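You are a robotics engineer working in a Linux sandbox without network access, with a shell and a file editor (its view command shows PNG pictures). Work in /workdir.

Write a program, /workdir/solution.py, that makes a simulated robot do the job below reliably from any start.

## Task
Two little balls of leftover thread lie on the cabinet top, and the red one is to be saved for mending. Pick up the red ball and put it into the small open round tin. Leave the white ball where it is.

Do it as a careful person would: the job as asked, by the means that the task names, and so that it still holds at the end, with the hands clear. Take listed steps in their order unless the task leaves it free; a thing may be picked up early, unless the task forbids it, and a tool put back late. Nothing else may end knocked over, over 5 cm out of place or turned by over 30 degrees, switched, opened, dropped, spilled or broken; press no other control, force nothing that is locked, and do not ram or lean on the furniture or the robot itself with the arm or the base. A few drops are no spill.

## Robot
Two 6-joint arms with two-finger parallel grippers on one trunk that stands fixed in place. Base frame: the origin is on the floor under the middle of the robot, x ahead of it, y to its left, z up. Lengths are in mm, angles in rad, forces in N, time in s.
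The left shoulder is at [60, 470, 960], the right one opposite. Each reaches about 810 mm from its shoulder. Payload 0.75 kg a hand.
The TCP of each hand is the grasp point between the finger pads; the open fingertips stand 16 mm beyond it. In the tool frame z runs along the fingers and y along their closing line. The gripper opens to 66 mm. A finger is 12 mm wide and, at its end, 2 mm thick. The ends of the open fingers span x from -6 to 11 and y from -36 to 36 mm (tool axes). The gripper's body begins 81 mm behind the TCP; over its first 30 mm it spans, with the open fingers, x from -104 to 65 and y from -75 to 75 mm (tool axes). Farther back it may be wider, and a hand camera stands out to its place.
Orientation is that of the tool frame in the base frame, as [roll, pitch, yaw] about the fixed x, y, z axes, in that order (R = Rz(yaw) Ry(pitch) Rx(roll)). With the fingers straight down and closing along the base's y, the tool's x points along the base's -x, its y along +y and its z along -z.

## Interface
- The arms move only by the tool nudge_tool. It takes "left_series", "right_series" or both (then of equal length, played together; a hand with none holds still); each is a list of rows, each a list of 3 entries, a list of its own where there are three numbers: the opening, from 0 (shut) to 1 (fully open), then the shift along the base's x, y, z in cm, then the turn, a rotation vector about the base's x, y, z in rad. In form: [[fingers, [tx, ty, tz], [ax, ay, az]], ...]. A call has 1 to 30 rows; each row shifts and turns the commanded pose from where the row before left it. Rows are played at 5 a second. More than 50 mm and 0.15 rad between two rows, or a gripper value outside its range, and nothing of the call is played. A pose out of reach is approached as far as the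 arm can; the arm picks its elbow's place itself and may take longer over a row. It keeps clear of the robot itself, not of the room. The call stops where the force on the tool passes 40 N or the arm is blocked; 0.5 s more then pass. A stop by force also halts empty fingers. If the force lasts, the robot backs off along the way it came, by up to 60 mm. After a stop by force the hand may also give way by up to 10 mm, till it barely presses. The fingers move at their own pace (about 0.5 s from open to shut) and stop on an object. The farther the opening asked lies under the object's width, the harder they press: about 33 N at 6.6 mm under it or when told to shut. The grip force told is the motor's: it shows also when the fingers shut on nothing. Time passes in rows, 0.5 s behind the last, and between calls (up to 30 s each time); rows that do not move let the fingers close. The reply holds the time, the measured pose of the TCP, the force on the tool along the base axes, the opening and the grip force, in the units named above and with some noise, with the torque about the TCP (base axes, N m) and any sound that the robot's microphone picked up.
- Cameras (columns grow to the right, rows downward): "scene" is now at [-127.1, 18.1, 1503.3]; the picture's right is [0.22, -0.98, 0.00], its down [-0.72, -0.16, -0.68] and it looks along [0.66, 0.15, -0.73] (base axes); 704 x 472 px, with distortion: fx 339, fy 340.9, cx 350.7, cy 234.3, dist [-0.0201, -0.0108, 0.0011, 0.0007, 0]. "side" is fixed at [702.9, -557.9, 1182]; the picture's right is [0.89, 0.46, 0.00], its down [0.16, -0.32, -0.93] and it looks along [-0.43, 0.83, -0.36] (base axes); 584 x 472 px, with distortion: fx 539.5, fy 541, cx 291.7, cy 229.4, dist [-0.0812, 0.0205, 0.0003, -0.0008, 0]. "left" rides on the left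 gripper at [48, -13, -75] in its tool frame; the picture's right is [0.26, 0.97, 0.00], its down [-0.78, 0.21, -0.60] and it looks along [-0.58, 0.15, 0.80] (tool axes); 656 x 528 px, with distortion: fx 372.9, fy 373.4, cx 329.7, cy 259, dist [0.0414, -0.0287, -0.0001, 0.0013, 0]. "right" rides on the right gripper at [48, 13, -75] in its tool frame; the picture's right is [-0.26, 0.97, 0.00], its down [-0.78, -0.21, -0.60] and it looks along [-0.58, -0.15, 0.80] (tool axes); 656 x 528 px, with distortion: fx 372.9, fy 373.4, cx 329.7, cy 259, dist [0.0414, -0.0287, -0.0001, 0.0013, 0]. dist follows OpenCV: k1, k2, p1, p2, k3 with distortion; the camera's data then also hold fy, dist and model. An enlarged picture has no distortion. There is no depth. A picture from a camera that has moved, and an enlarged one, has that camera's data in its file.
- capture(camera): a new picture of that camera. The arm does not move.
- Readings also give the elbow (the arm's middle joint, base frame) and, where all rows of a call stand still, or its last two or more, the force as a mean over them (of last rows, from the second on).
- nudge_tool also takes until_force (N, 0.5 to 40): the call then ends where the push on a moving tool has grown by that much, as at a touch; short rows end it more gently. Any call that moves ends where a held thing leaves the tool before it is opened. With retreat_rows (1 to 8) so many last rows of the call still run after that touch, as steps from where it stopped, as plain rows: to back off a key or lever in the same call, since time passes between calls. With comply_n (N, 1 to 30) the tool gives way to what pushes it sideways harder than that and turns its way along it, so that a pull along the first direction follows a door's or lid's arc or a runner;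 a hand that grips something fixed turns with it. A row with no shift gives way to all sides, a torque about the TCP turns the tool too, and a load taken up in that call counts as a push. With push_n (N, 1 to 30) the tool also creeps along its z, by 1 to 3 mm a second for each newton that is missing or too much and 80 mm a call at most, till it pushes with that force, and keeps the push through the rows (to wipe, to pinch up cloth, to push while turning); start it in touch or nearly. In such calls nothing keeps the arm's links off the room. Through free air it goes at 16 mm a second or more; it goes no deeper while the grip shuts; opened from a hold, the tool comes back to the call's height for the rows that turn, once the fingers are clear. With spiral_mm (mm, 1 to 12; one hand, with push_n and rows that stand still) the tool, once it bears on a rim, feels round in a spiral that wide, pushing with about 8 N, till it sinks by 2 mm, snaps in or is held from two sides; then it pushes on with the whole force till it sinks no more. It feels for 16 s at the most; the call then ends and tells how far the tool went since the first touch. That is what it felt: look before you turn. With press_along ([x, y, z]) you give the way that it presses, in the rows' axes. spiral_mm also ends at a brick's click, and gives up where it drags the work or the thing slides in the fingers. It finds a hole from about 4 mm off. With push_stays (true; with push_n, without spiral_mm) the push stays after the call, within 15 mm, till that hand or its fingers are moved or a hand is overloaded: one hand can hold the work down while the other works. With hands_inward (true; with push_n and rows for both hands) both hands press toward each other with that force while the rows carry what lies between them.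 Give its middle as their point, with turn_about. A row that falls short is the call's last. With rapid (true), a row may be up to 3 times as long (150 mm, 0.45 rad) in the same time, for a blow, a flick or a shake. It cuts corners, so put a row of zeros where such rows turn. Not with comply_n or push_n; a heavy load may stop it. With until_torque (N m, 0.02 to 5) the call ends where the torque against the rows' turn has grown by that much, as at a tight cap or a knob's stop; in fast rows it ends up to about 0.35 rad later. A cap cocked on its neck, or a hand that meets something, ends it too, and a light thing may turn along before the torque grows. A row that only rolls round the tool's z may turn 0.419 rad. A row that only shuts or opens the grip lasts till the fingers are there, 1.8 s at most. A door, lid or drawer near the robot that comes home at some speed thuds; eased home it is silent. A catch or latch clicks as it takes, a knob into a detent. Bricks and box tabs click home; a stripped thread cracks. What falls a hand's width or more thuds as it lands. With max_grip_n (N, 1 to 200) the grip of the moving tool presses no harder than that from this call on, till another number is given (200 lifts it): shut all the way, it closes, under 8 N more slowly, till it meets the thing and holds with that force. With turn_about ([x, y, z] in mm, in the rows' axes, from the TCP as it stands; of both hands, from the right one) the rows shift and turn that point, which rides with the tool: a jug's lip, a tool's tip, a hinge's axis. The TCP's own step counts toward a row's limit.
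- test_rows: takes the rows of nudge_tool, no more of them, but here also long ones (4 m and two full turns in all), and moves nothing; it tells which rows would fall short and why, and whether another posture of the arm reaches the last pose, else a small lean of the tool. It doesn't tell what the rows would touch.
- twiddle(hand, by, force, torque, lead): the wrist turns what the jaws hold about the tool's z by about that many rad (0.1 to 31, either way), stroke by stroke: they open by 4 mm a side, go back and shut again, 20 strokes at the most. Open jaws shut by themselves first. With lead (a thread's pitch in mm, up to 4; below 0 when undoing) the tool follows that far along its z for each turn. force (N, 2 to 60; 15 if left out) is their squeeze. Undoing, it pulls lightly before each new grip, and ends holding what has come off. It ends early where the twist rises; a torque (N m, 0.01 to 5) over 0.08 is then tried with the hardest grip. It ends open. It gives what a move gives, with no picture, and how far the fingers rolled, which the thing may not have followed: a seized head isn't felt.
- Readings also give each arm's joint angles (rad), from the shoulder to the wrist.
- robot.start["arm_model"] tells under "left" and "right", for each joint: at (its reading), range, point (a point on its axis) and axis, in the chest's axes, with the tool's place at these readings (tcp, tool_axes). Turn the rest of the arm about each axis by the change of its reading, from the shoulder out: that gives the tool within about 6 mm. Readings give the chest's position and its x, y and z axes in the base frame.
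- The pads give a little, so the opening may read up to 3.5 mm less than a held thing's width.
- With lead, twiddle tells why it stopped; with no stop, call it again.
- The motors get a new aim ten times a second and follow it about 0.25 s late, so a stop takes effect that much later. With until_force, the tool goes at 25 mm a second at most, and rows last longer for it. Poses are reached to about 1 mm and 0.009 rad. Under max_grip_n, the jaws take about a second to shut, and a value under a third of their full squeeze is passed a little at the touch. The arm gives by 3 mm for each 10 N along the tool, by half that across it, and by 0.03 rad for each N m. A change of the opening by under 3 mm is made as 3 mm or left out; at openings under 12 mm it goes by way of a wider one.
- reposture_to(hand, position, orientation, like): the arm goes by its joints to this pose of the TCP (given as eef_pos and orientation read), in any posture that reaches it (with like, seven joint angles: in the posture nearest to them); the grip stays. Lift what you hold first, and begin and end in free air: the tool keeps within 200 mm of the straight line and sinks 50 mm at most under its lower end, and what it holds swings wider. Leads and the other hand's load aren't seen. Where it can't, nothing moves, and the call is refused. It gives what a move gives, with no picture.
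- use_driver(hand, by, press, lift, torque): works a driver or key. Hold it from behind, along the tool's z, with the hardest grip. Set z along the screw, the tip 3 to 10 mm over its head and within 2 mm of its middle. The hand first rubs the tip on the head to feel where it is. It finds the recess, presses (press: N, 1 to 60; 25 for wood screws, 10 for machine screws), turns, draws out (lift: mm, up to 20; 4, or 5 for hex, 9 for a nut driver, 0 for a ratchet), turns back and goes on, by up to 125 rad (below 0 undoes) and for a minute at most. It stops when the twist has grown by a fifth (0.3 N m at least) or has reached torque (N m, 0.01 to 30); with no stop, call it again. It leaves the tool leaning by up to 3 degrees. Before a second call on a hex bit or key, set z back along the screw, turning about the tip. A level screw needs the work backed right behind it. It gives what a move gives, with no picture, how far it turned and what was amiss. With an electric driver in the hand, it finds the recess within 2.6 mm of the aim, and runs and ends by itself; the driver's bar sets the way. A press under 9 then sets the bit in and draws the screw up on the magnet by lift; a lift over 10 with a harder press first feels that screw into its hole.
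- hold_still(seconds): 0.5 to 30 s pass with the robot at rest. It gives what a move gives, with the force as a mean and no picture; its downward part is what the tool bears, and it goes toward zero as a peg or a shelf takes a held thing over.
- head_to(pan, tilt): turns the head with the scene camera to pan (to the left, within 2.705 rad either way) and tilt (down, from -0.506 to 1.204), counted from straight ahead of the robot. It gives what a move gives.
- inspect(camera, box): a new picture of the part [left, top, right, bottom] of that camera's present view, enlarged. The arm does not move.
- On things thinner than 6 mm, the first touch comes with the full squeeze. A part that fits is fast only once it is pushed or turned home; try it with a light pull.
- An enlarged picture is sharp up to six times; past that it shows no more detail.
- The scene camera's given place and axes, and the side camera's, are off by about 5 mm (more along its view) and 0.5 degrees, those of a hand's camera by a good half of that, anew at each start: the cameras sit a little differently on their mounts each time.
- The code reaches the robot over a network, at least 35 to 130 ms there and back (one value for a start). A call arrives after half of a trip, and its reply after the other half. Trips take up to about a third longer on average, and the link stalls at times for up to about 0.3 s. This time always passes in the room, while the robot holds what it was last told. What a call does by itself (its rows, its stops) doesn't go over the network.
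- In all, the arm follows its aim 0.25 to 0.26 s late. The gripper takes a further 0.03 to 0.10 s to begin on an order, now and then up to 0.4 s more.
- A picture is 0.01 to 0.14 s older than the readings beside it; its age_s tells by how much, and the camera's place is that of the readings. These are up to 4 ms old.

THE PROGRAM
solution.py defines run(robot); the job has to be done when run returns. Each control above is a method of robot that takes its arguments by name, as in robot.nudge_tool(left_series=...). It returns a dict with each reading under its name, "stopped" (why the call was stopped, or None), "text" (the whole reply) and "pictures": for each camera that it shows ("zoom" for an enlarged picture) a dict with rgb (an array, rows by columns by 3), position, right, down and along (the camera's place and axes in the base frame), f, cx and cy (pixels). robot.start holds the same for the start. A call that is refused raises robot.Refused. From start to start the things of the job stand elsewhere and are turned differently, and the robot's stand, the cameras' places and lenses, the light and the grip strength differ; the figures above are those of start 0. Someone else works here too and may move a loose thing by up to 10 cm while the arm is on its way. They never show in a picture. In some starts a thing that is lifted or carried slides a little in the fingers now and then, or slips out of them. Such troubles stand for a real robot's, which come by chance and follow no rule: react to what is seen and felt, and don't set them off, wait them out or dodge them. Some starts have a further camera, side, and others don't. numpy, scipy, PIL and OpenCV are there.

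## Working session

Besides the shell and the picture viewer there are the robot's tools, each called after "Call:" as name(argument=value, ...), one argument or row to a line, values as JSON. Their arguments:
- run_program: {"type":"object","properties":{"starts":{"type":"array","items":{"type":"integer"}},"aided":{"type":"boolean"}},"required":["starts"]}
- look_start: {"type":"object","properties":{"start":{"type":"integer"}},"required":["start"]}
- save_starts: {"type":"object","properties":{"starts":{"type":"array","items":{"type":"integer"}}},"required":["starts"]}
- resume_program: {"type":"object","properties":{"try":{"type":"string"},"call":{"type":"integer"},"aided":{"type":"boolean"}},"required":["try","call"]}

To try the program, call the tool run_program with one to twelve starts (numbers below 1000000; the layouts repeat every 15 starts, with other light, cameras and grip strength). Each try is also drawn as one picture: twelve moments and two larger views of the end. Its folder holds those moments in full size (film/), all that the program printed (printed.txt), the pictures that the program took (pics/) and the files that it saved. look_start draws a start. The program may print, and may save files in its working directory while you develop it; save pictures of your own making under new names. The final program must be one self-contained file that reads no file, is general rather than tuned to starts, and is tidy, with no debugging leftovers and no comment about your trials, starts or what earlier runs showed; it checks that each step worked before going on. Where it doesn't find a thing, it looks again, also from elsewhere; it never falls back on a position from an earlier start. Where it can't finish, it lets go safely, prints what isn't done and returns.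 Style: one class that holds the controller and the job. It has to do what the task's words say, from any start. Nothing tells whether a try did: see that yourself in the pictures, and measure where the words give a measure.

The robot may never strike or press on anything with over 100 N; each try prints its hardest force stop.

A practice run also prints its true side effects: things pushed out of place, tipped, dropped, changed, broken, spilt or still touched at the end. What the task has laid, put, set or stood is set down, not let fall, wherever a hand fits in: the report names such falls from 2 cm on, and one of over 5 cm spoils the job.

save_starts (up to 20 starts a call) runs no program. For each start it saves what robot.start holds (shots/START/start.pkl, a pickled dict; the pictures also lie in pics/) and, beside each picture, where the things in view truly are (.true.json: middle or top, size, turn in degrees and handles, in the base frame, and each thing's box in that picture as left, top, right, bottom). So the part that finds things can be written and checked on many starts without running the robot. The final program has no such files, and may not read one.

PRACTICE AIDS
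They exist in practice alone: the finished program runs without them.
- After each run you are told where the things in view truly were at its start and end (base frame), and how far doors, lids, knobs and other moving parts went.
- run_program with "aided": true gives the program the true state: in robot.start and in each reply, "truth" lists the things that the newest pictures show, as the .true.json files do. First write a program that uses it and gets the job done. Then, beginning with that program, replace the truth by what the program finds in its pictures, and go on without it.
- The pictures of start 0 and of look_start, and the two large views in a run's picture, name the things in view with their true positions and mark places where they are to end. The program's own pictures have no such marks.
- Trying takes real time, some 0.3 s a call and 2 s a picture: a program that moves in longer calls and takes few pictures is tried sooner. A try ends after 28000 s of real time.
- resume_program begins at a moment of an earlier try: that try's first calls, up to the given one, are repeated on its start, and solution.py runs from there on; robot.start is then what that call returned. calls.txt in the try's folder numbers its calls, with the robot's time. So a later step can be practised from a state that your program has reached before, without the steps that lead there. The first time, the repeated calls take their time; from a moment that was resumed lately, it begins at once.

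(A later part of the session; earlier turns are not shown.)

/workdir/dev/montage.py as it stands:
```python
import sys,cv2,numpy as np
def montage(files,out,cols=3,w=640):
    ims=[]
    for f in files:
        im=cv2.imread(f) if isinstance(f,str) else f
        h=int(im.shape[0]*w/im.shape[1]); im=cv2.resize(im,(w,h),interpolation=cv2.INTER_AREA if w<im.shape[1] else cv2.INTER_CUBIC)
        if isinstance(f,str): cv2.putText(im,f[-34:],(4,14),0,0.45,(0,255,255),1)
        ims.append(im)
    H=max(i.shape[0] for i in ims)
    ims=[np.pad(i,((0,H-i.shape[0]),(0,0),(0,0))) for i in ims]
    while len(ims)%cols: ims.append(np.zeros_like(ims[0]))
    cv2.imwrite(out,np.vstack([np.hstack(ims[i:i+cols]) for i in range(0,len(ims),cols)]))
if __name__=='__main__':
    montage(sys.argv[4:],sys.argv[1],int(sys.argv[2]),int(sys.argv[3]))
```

View /workdir/dev/m1.png

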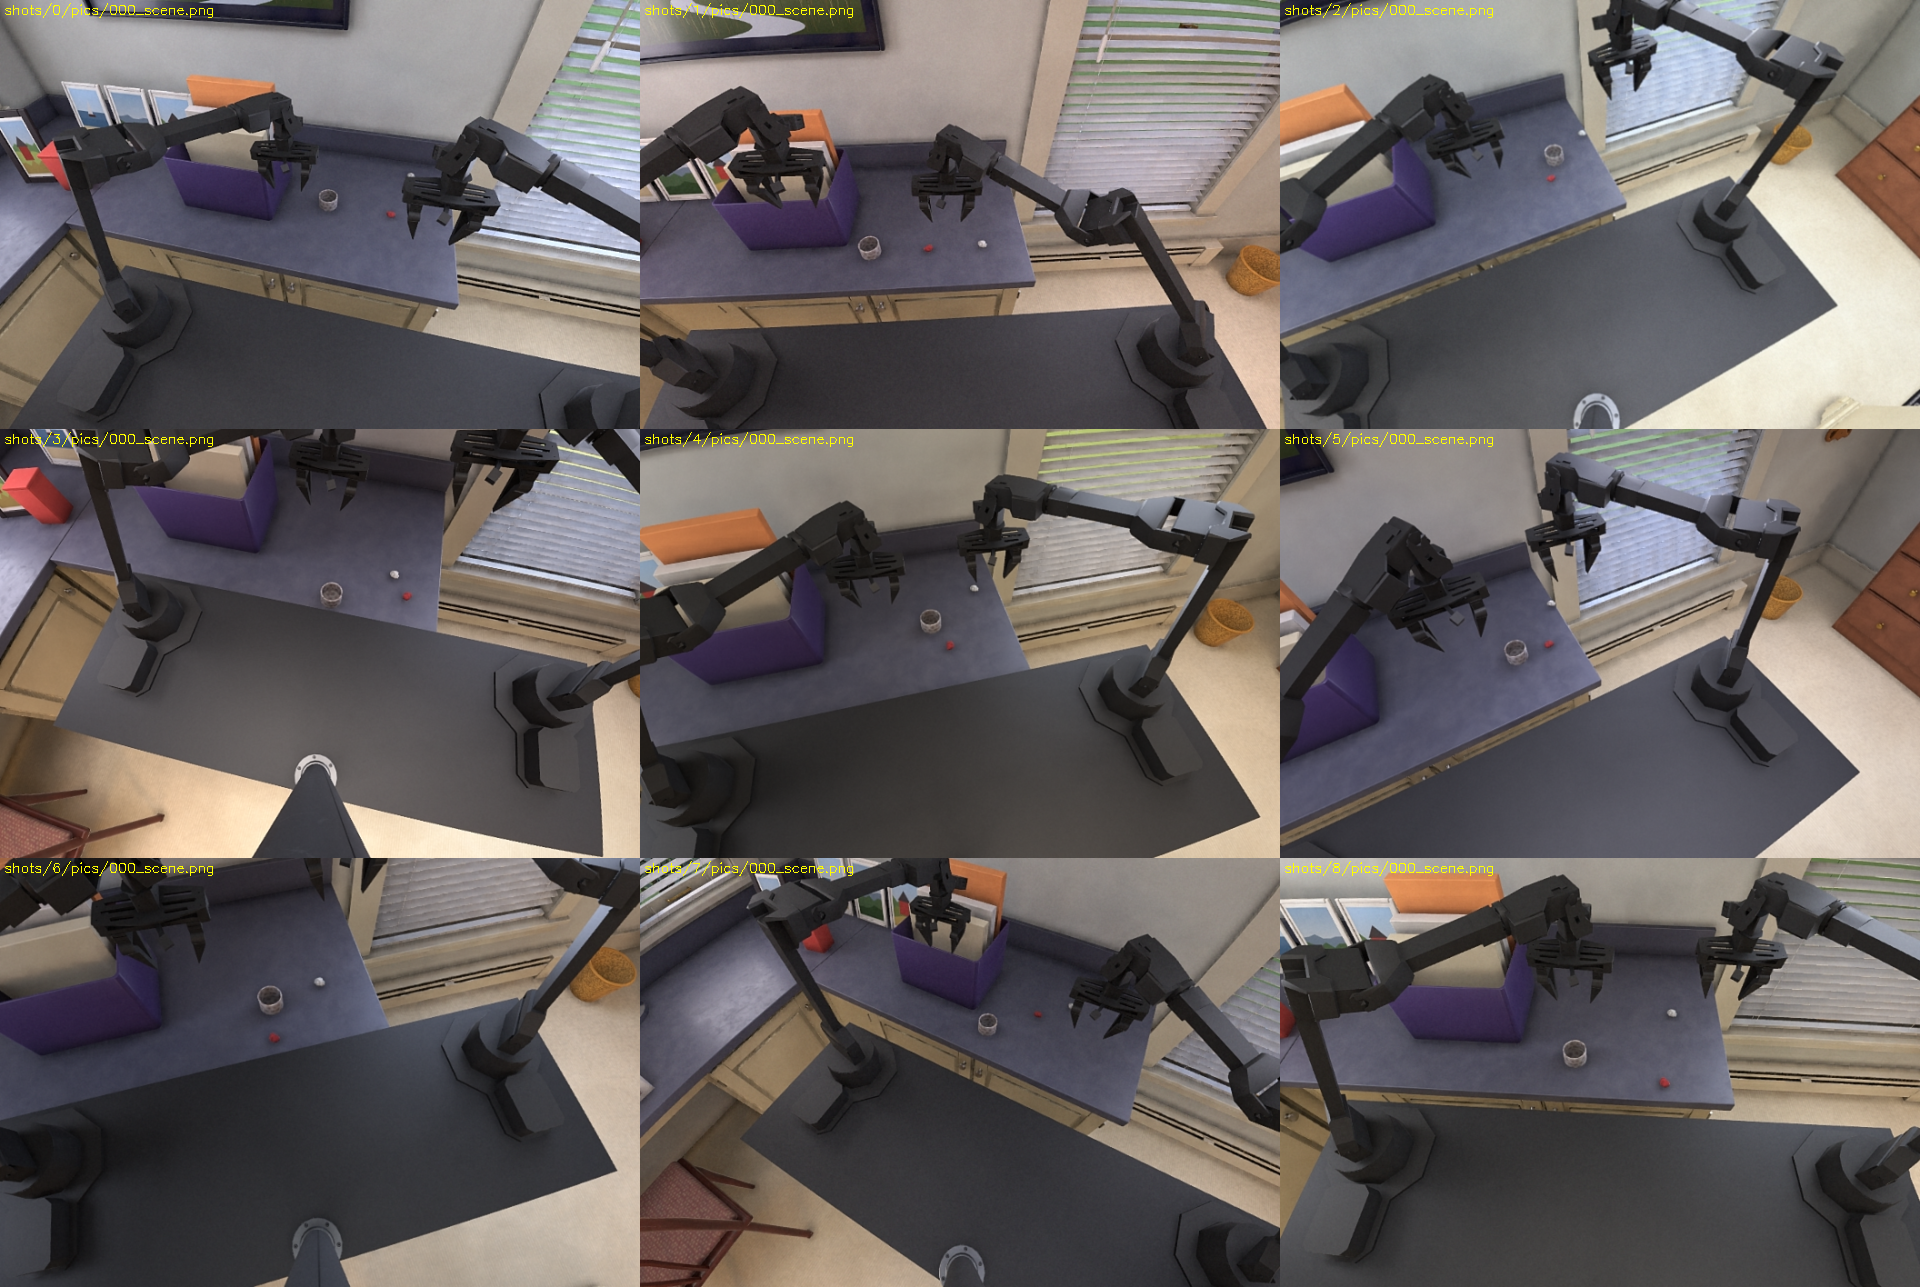

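View /workdir/dev/m2.png

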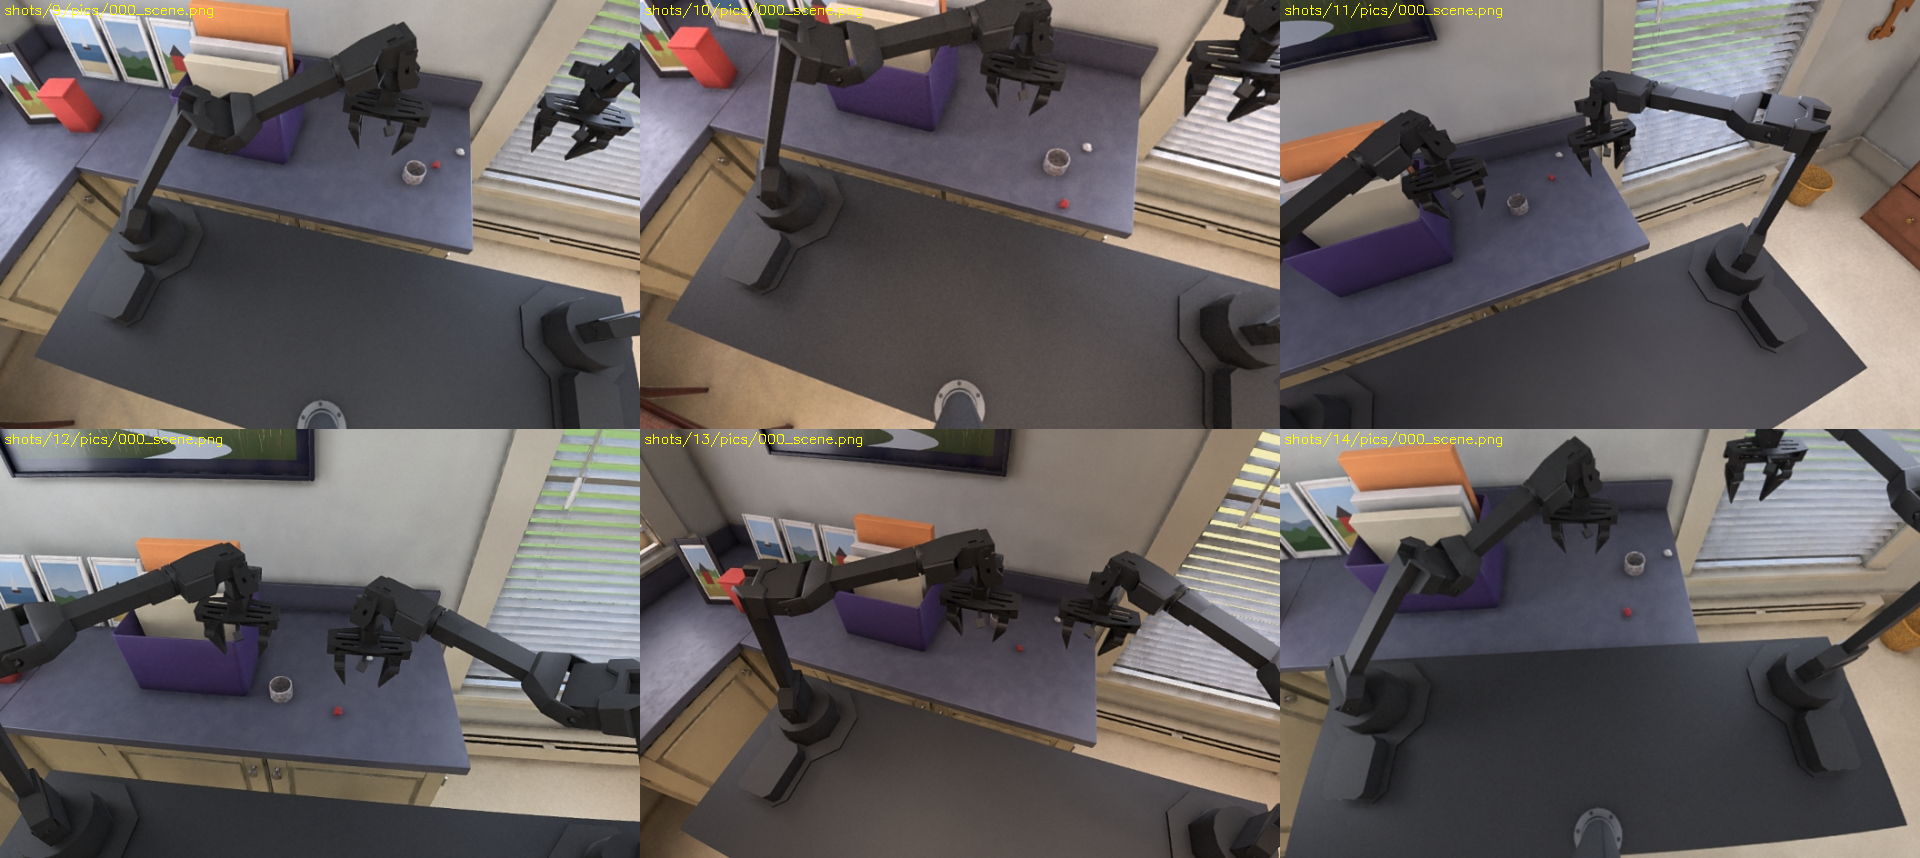

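```bash
cd /workdir; python3 dev/montage.py dev/m1.png 4 480 shots/{1,2,3,4,5,6,7,8,9,11,13,14}/pics/000_side.png; python3 dev/montage.py dev/m2.png 4 480 shots/{1,3,6,11}/pics/000_right.png shots/{1,3,6,11}/pics/000_left.png
```

```text
(no output)
```

View /workdir/dev/m1.png

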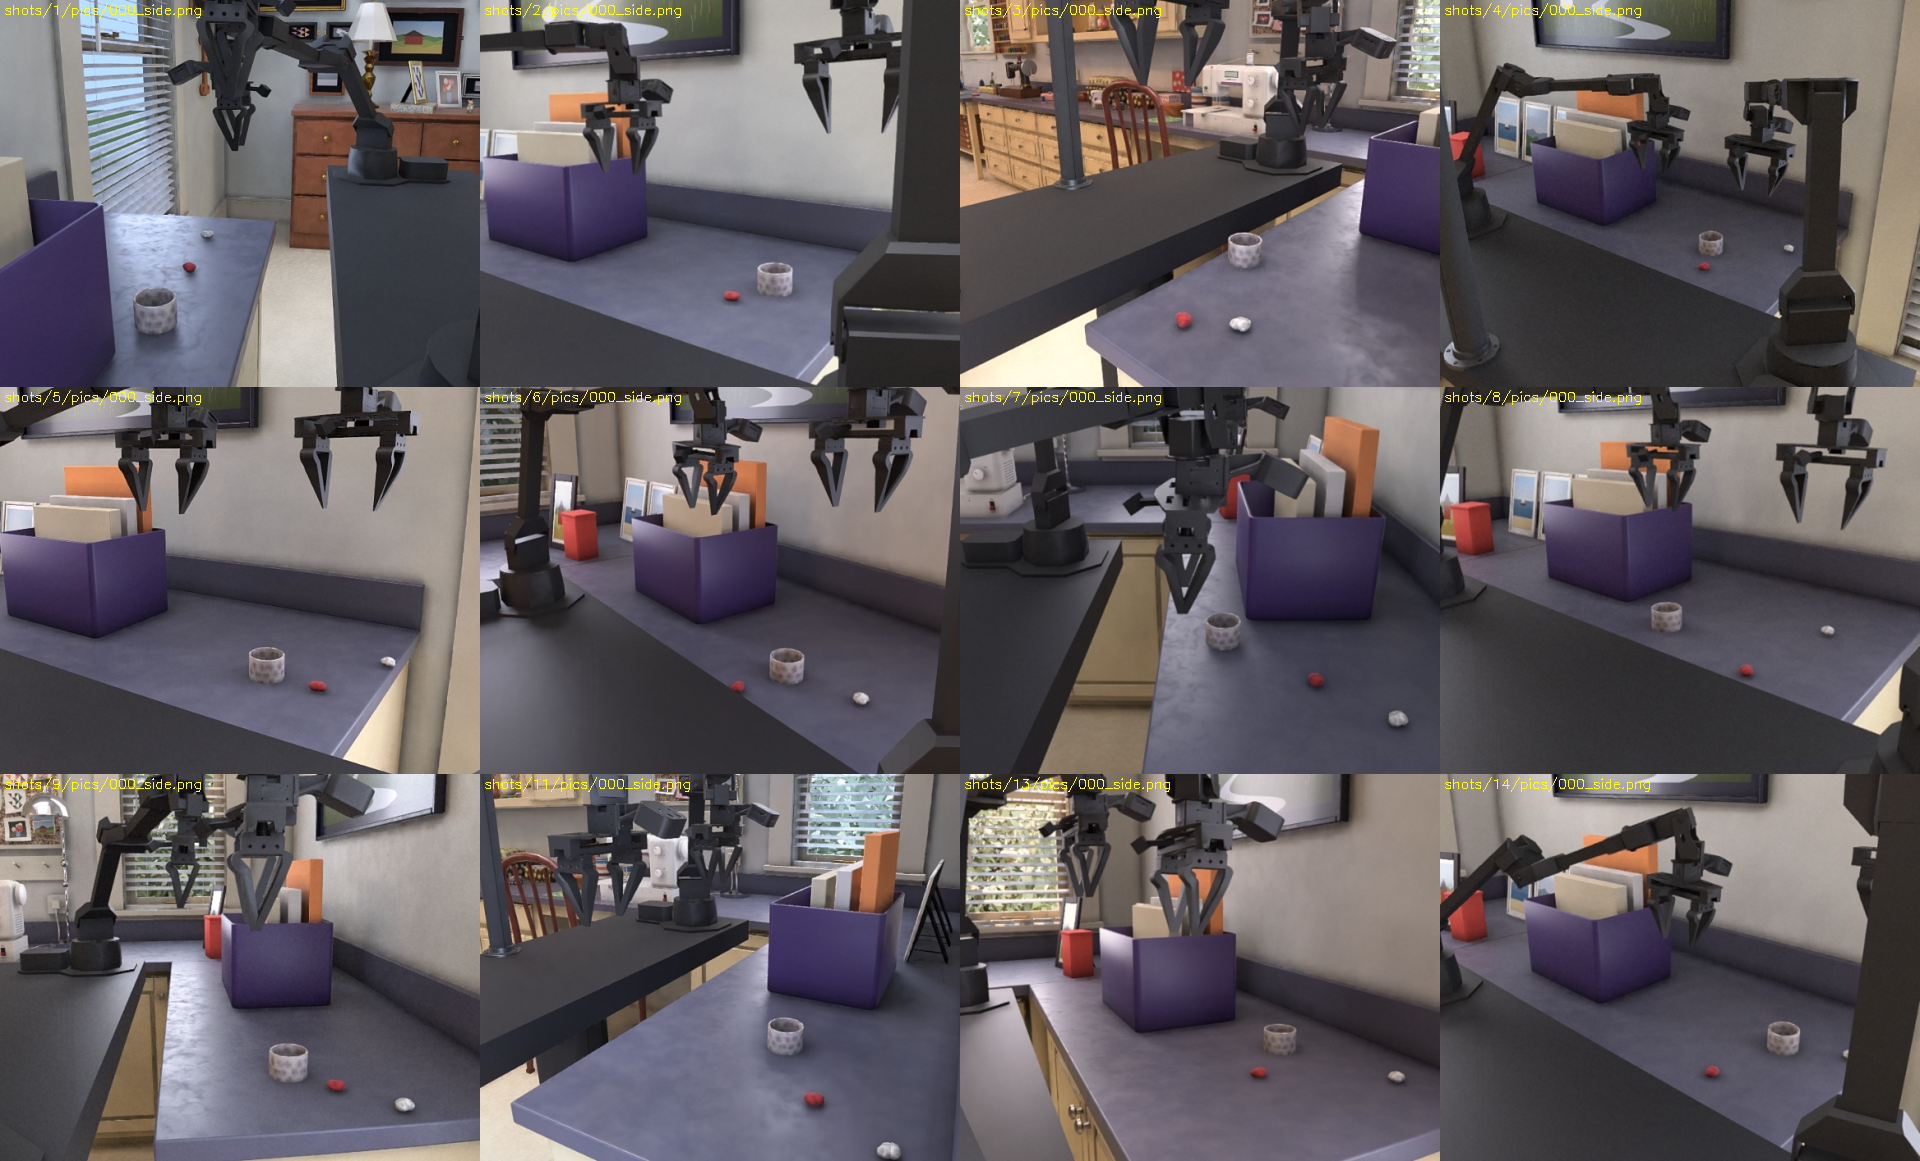

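View /workdir/dev/m2.png

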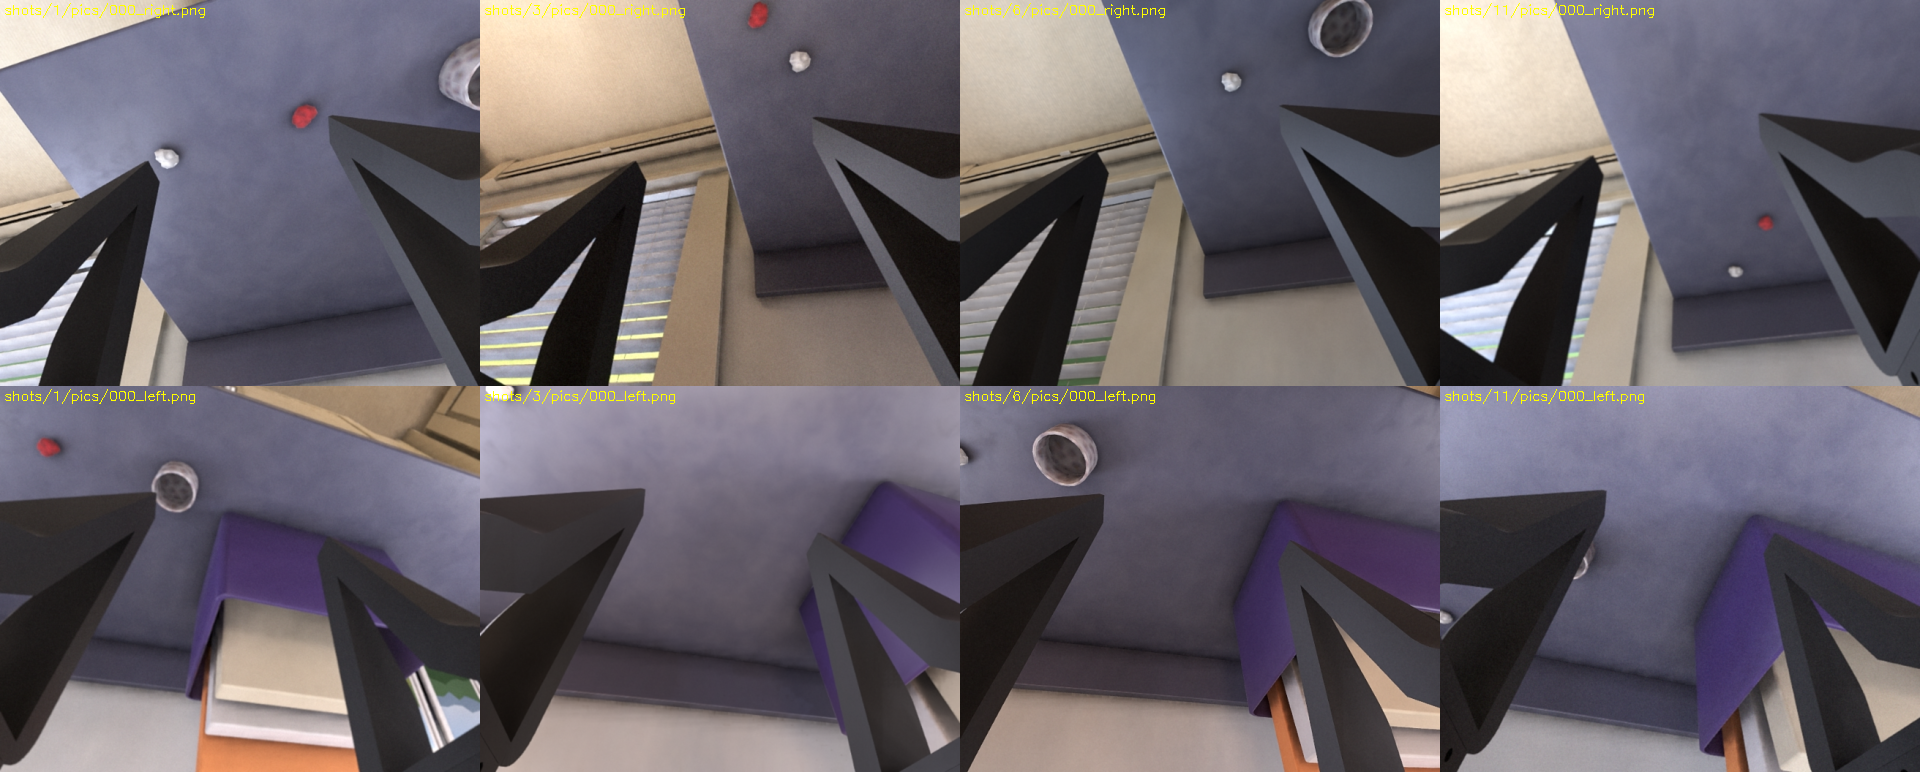

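```bash
cd /workdir; cat > solution.py <<'E'
import numpy as np, cv2, pickle
from scipy.spatial.transform import Rotation as Rot
def pose(r,h):
    return np.array(r[h+'_eef_pos'],float), Rot.from_euler('xyz',r[h+'_orientation'])
def run(robot):
    st={'r':robot.start}
    log=[]
    def go(h,p,R,g=1.0,**kw):
        p0,R0=pose(st['r'],h)
        d=np.array(p)-p0; w=(R*R0.inv()).as_rotvec()
        n=int(max(1,np.ceil(np.linalg.norm(d)/40),np.ceil(np.linalg.norm(w)/0.13)))
        rows=[[g,list(d/n/10),list(w/n)]]*n
        t=robot.test_rows(**{h+'_series':rows}); print('TEST',t['text'], list(t))
        r=robot.nudge_tool(**{h+'_series':rows},**kw); st['r']=r
        print('MOVE',p,r['text'],list(r['pictures']))
    def shot(name,r):
        for c,p in r['pictures'].items(): log.append((name,c,p,{k:v for k,v in st['r'].items() if k!='pictures'}))
    side=robot.start['pictures']['side']
    def zoom(pt,half,name):
        d=np.array(pt)-side['position']; u=side['cx']+side['f']*d@side['right']/(d@side['along']); v=side['cy']+side['f']*d@side['down']/(d@side['along'])
        r=robot.inspect(camera='side',box=[int(u-half),int(v-half),int(u+half),int(v+half)]); print('ZOOM',r['text'],list(r), {k:v for k,v in r['pictures']['zoom'].items() if k!='rgb'}); shot(name,r)
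    P=side['position']+480*side['along']
    z=side['down']
    y=side['along']; x=np.cross(y,z)
    R=Rot.from_matrix(np.c_[x,y,z])
    go('right',P,R,0.0); go('right',P,R,0.0)
    zoom(P-45*z,110,'xz')
    x=-side['along']; y=np.cross(z,x)
    R=Rot.from_matrix(np.c_[x,y,z])
    go('right',P,R,0.36); go('right',P,R,0.36)
    zoom(P-45*z,110,'yz')
    zoom([565,150,792],40,'tin'); zoom([562,-55,779],40,'ball')
    r=robot.capture(camera='right'); shot('hand',r); print(r['text'])
    go('right',[300,-300,1050],Rot.from_euler('xyz',[np.pi,0,np.pi]))
    go('left',[520,150,900],Rot.from_euler('xyz',[np.pi,0,np.pi]))
    r=robot.capture(camera='left'); shot('lefttin',r)
    r=robot.head_to(pan=0,tilt=0.9); print(r['text'],list(r['pictures'])); shot('head',r)
    r=robot.hold_still(seconds=0.5); print(r['text'])
    pickle.dump(log,open('log.pkl','wb'))
E
```

```text
(no output)
```

Call:
run_program(
  starts=[0],
  aided=true,
)

```text
start 0: the program ran to its end; ended at 15 s after 20 calls; force stops 0; side effects: none; picture: runs/002_start0/film.png
truly, at the start (base frame, mm): thread tangle middle [562.0, -55.0, 779.0], turned 164.0 degrees; snap tin top [565.0, 150.0, 776.0], turned 10.0 degrees; snap tin middle [565.0, 150.0, 792.0], turned 10.0 degrees; pattern binder middle [550.0, 460.0, 903.0], turned -90.0 degrees; pattern binder middle [600.0, 460.0, 913.0], turned -90.0 degrees; file box middle [570.0, 460.0, 872.0], turned -90.0 degrees; pattern binder middle [650.0, 460.0, 948.0], turned -90.0 degrees
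truly, at the end (base frame, mm): thread tangle middle [562.0, -55.0, 779.0], turned 164.0 degrees; snap tin top [565.0, 150.0, 776.0], turned 10.0 degrees; snap tin middle [565.0, 150.0, 792.0], turned 10.0 degrees; pattern binder middle [550.0, 460.0, 903.0], turned -90.0 degrees; file box middle [570.0, 460.0, 872.0], turned -90.0 degrees; pattern binder middle [600.0, 460.0, 913.0], turned -90.0 degrees; pattern binder middle [650.0, 460.0, 948.0], turned -90.0 degrees; thread tangle middle [765.0, -110.0, 779.0], turned -90.0 degrees
ilt: [0.222, 0.826] []
TEST every row is in reach ['stopped', 'text', 'every row is in reach', 'truth', 'pictures']
MOVE [520, 150, 900] time: 12.6
left_eef_pos: [514.9, 151.3, 899.1]
left_orientation: [3.141, -0.002, 3.14]
left_wrist_force: [-21.2, 14.1, -3.6]
left_torque: [-0.06, -0.06, 0.05]
left_finger_gap: 66.0
left_gripper_force: 0.1
left_joint angles: [0.611, 0.803, 0.0, 0.859, 0.002, 1.484, 0.607]
left_elbow: [271.1, 323.0, 1126.1]
right_eef_pos: [301.3, -298.6, 1063.1]
right_orientation: [-3.084, -0.019, 3.135]
right_wrist_force: [10.2, 8.9, 5.7]
right_torque: [-0.24, 0.11, 0.03]
right_finger_gap: 65.6
right_gripper_force: 0.1
right_joint angles: [0.641, -0.176, 0.0, 1.758, -0.035, 1.611, 0.646]
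right_elbow: [65.0, -466.0, 1265.9]
left joints allow a turn about the tool's z of: [3.665, -2.443]
chest position: [-0.2, -0.0, 960.0]
chest axes: [[1.0, 0.0, 0.0], [0.0, 1.0, 0.0], [0.0, 0.0, 1.0]]
head pan, tilt: [0.222, 0.826] []
time: 13.9
left_eef_pos: [515.8, 150.9, 898.6]
left_orientation: [-3.14, 0.0, 3.14]
left_wrist_force: [-16.9, 11.6, -1.1]
left_torque: [0.19, 0.37, 0.04]
left_finger_gap: 66.0
left_gripper_force: 0.1
left_joint angles: [0.611, 0.803, 0.0, 0.857, 0.002, 1.48, 0.607]
left_elbow: [271.1, 323.0, 1125.1]
right_eef_pos: [301.4, -298.6, 1063.1]
right_orientation: [-3.084, -0.019, 3.133]
right_wrist_force: [9.4, 8.1, 4.6]
right_torque: [-0.16, 0.0, 0.06]
right_finger_gap: 65.6
right_gripper_force: 0.0
right_joint angles: [0.641, -0.176, 0.0, 1.758, -0.035, 1.611, 0.648]
right_elbow: [65.0, -466.0, 1265.9]
chest position: [-0.2, -0.0, 960.0]
chest axes: [[1.0, 0.0, 0.0], [0.0, 1.0, 0.0], [0.0, 0.0, 1.0]]
head pan, tilt: [0.002, 0.901] []
time: 14.9
left_eef_pos: [515.8, 150.9, 898.7]
left_orientation: [-3.14, 0.0, 3.14]
left_wrist_force: [-16.7, 10.6, -0.6]
left_mean force: [-16.3, 10.69, -0.41]
left_torque: [0.21, 0.37, 0.03]
left_finger_gap: 66.0
left_gripper_force: 0.0
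left_joint angles: [0.611, 0.803, 0.0, 0.857, 0.002, 1.48, 0.607]
left_elbow: [271.1, 323.0, 1125.1]
right_eef_pos: [301.4, -298.6, 1063.1]
right_orientation: [-3.084, -0.019, 3.133]
right_wrist_force: [9.5, 7.9, 4.6]
right_mean force: [9.88, 7.89, 4.43]
right_torque: [-0.17, 0.03, 0.04]
right_finger_gap: 65.6
right_gripper_force: 0.1
right_joint angles: [0.641, -0.176, 0.0, 1.758, -0.035, 1.611, 0.648]
right_elbow: [65.0, -466.0, 1265.9]
chest position: [-0.2, -0.0, 960.0]
chest axes: [[1.0, 0.0, 0.0], [0.0, 1.0, 0.0], [0.0, 0.0, 1.0]]
head pan, tilt: [0.002, 0.901]
```

```bash
cd /workdir; ls runs/002_start0 runs/002_start0/*/; cat runs/002_start0/calls.txt | cut -c1-200; grep -v -E "^(left_|chest|head)" runs/002_start0/printed.txt | cut -c1-420 | head -90
```

```text
runs/002_start0:
calls.txt
film
film.png
log.pkl
pics
printed.txt
solution.py

runs/002_start0/film/:
00_0s.png
01_0s.png
02_6s.png
03_6s.png
04_6s.png
05_6s.png
06_13s.png
07_13s.png
08_13s.png
09_13s.png
10_15s.png
11_15s.png

runs/002_start0/pics/:
000_left.json
000_left.png
000_right.json
000_right.png
000_scene.json
000_scene.png
000_side.json
000_side.png
005_zoom.json
005_zoom.png
011_zoom.json
011_zoom.png
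012_zoom.json
012_zoom.png
013_zoom.json
013_zoom.png
014_right.json
014_right.png
020_left.json
020_left.png
1 0.1 s test_rows
2 1.8 s nudge_tool
3 1.9 s test_rows
4 2.9 s nudge_tool
5 2.9 s inspect
6 3.0 s test_rows
7 6.1 s nudge_tool
8 6.2 s test_rows
9 6.9 s nudge_tool
10 7.0 s inspect
11 7.0 s inspect
12 7.1 s inspect
13 7.2 s capture
14 7.2 s test_rows
15 11.0 s nudge_tool
16 11.1 s test_rows
17 12.6 s nudge_tool
18 12.7 s capture
19 13.9 s head_to
20 14.9 s hold_still
TEST every row is in reach ['stopped', 'text', 'every row is in reach', 'truth', 'pictures']
MOVE [ 498.228 -159.356 1009.776] time: 1.8
right_eef_pos: [492.1, -156.8, 1010.7]
right_orientation: [-2.798, -0.004, -2.66]
right_wrist_force: [-19.7, -20.0, -8.2]
right_torque: [0.27, -0.13, 0.09]
right_finger_gap: 0.0
right_gripper_force: 25.6
right_joint angles: [0.749, 0.803, 0.0, 0.52, -0.349, 1.897, 0.166]
right_elbow: [248.0, -294.9, 1125.1]
right joints allow a turn about the tool's z of: [2.793, -3.142]
TEST every row is in reach ['stopped', 'text', 'every row is in reach', 'truth', 'pictures']
MOVE [ 498.228 -159.356 1009.776] time: 2.9
right_eef_pos: [499.8, -159.2, 1009.5]
right_orientation: [-2.772, -0.005, -2.665]
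right_wrist_force: [-20.4, -17.5, -7.5]
right_torque: [0.28, -0.19, 0.13]
right_finger_gap: 0.0
right_gripper_force: 26.1
right_joint angles: [0.745, 0.862, 0.0, 0.421, -0.382, 1.943, 0.141]
right_elbow: [256.1, -288.9, 1110.0]
right joints allow a turn about the tool's z of: [2.967, -3.142]
ZOOM 2.15 times; it has an f, cx and cy of its own ['stopped', 'text', '2.15 times; it has an f, cx and cy of its own', 'truth', 'pictures'] {'position': array([ 702.9, -557.9, 1182. ]), 'right': array([0.8895, 0.4568, 0.    ]), 'down': array([ 0.1639, -0.3191, -0.9334]), 'along': array([-0.4264,  0.8303, -0.3588]), 'f': 1157.3, 'cx': 293.3, 'cy': 348.9, 'age_s': 0.086}
TEST every row is in reach ['stopped', 'text', 'every row is in reach', 'truth', 'pictures']
MOVE [ 498.228 -159.356 1009.776] time: 6.1
right_eef_pos: [502.5, -161.4, 1009.9]
right_orientation: [3.14, -0.356, -1.108]
right_wrist_force: [-18.5, -16.7, -6.8]
right_torque: [0.15, -0.35, 0.11]
right_finger_gap: 24.1
right_gripper_force: 0.2
right_joint angles: [0.733, 0.873, 0.0, 0.394, -0.37, 1.951, -1.426]
right_elbow: [258.9, -290.0, 1107.1]
right joints allow a turn about the tool's z of: [4.538, -1.571]
TEST every row is in reach ['stopped', 'text', 'every row is in reach', 'truth', 'pictures']
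MOVE [ 498.228 -159.356 1009.776] time: 6.9
right_eef_pos: [499.3, -160.1, 995.9]
right_orientation: [3.105, -0.368, -1.086]
right_wrist_force: [18.9, 16.2, 4.9]
right_torque: [-0.1, 0.32, -0.1]
right_finger_gap: 24.1
right_gripper_force: 0.2
right_joint angles: [0.74, 0.871, 0.0, 0.449, -0.372, 1.932, -1.424]
right_elbow: [257.9, -288.8, 1107.0]
right joints allow a turn about the tool's z of: [4.363, -1.571]
ZOOM 2.15 times; it has an f, cx and cy of its own ['stopped', 'text', '2.15 times; it has an f, cx and cy of its own', 'truth', 'pictures'] {'position': array([ 702.9, -557.9, 1182. ]), 'right': array([0.8895, 0.4568, 0.    ]), 'down': array([ 0.1639, -0.3191, -0.9334]), 'along': array([-0.4264,  0.8303, -0.3588]), 'f': 1157.3, 'cx': 293.3, 'cy': 348.9, 'age_s': 0.107}
ZOOM 5.85 times; it has an f, cx and cy of its own ['stopped', 'text', '5.85 times; it has an f, cx and cy of its own', 'truth', 'pictures'] {'position': array([ 702.9, -557.9, 1182. ]), 'right': array([0.8895, 0.4568, 0.    ]), 'down': array([ 0.1639, -0.3191, -0.9334]), 'along': array([-0.4264,  0.8303, -0.3588]), 'f': 3155.8, 'cx': -519.2, 'cy': -226.1, 'age_s': 0.1}
ZOOM 5.75 times; it has an f, cx and cy of its own ['stopped', 'text', '5.75 times; it has an f, cx and cy of its own', 'truth', 'pictures'] {'position': array([ 702.9, -557.9, 1182. ]), 'right': array([0.8895, 0.4568, 0.    ]), 'down': array([ 0.1639, -0.3191, -0.9334]), 'along': array([-0.4264,  0.8303, -0.3588]), 'f': 3103.7, 'cx': -234.7, 'cy': -730.1, 'age_s': 0.094}
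taken
TEST every row is in reach ['stopped', 'text', 'every row is in reach', 'truth', 'pictures']
MOVE [300, -300, 1050] time: 11.0
right_eef_pos: [301.2, -298.2, 1063.3]
right_orientation: [-3.082, -0.017, -3.14]
right_wrist_force: [9.0, 8.4, 6.2]
right_torque: [-0.28, 0.16, 0.05]
right_finger_gap: 65.6
right_gripper_force: 0.1
right_joint angles: [0.644, -0.176, 0.0, 1.758, -0.037, 1.611, 0.641]
right_elbow: [65.0, -466.0, 1265.9]
right joints allow a turn about the tool's z of: [2.269, -3.665]
TEST every row is in reach ['stopped', 'text', 'every row is in reach', 'truth', 'pictures']
MOVE [520, 150, 900] time: 12.6
right_eef_pos: [301.3, -298.6, 1063.1]
right_orientation: [-3.084, -0.019, 3.135]
right_wrist_force: [10.2, 8.9, 5.7]
right_torque: [-0.24, 0.11, 0.03]
right_finger_gap: 65.6
right_gripper_force: 0.1
right_joint angles: [0.641, -0.176, 0.0, 1.758, -0.035, 1.611, 0.646]
right_elbow: [65.0, -466.0, 1265.9]
left joints allow a turn about the tool's z of: [3.665, -2.443]
time: 13.9
right_eef_pos: [301.4, -298.6, 1063.1]
right_orientation: [-3.084, -0.019, 3.133]
right_wrist_force: [9.4, 8.1, 4.6]
right_torque: [-0.16, 0.0, 0.06]
right_finger_gap: 65.6
right_gripper_force: 0.0
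right_joint angles: [0.641, -0.176, 0.0, 1.758, -0.035, 1.611, 0.648]
right_elbow: [65.0, -466.0, 1265.9]
time: 14.9
right_eef_pos: [301.4, -298.6, 1063.1]
right_orientation: [-3.084, -0.019, 3.133]
right_wrist_force: [9.5, 7.9, 4.6]
right_mean force: [9.88, 7.89, 4.43]
right_torque: [-0.17, 0.03, 0.04]
right_finger_gap: 65.6
right_gripper_force: 0.1
right_joint angles: [0.641, -0.176, 0.0, 1.758, -0.035, 1.611, 0.648]
right_elbow: [65.0, -466.0, 1265.9]
```

View /workdir/runs/002_start0/film.png

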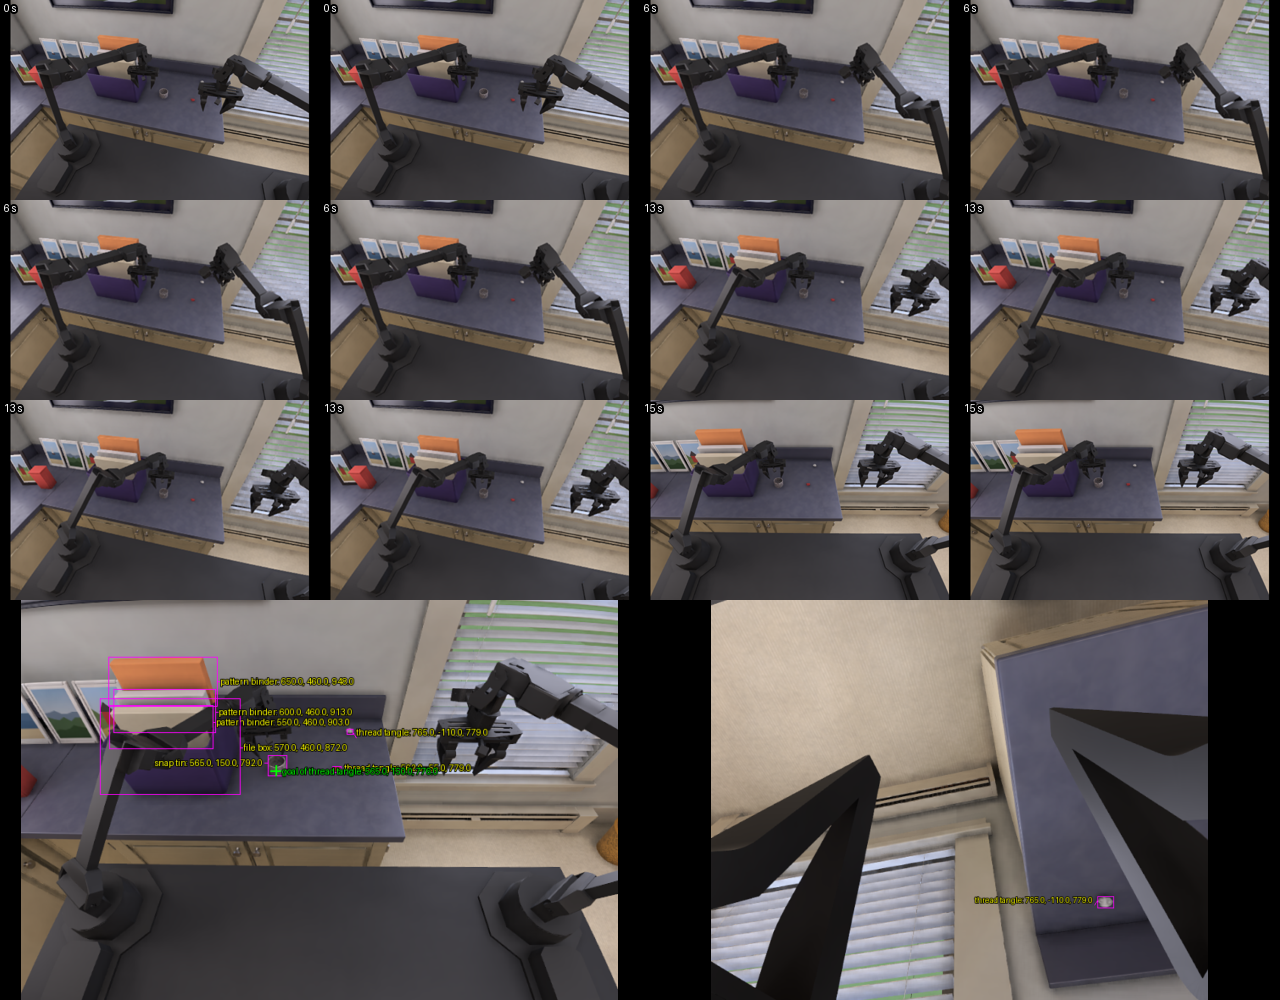

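```bash
cd /workdir; cat > dev/cam.py <<'E'
import numpy as np, cv2
from scipy.spatial.transform import Rotation as Rot
def K(p): return np.array([[p['f'],0,p['cx']],[0,p.get('fy',p['f']),p['cy']],[0,0,1.]])
def D(p): return np.array(p.get('dist',np.zeros(5)),float)
def A(p): return np.array([p['right'],p['down'],p['along']],float)
def proj(p,X):
    X=(np.atleast_2d(X)-np.array(p['position']))@A(p).T
    return cv2.projectPoints(X.astype(float),np.zeros(3),np.zeros(3),K(p),D(p))[0].reshape(-1,2)
def ray(p,uv):
    n=cv2.undistortPoints(np.array(uv,float).reshape(-1,1,2),K(p),D(p)).reshape(-1,2)
    d=np.c_[n,np.ones(len(n))]@A(p); return d/np.linalg.norm(d,axis=1,keepdims=True)
def onz(p,uv,z):
    d=ray(p,uv); c=np.array(p['position']); return c+d*((z-c[2])/d[:,2:3])
def pose(r,h): return np.array(r[h+'_eef_pos'],float), Rot.from_euler('xyz',r[h+'_orientation']).as_matrix()
E
cat > dev/a1.py <<'E'
import pickle,sys; sys.path.insert(0,'dev')
from cam import *; from montage import montage
L=pickle.load(open('runs/002_start0/log.pkl','rb'))
ims=[]
for name,c,p,r in L:
    print(name,c,p['rgb'].shape)
    im=(255*(p['rgb']/255.)**0.6).astype(np.uint8)[...,::-1].copy()
    if name in('xz','yz'):
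        im=cv2.resize(im,None,fx=2,fy=2,interpolation=cv2.INTER_CUBIC)
        P,R=pose(r,'right')
        ax=0 if name=='xz' else 1
        for z in range(-100,30,10):
            for a in range(-60,61,10):
                q=np.array([0,0,z],float); q[ax]=a
                u=proj(p,P+R@q)[0]*2+.5
                cv2.circle(im,(int(u[0]),int(u[1])),2 if (a==0 or z==0) else 1,(0,0,255) if a>=0 else (0,255,0),-1)
    ims.append(im)
montage(ims[:2],'dev/m1.png',2,944); montage(ims[2:6],'dev/m2.png',2,700)
E
python3 dev/a1.py
```

```text
xz zoom (475, 584, 3)
yz zoom (475, 584, 3)
tin zoom (475, 584, 3)
ball zoom (475, 584, 3)
hand right (528, 656, 3)
lefttin left (528, 656, 3)
```

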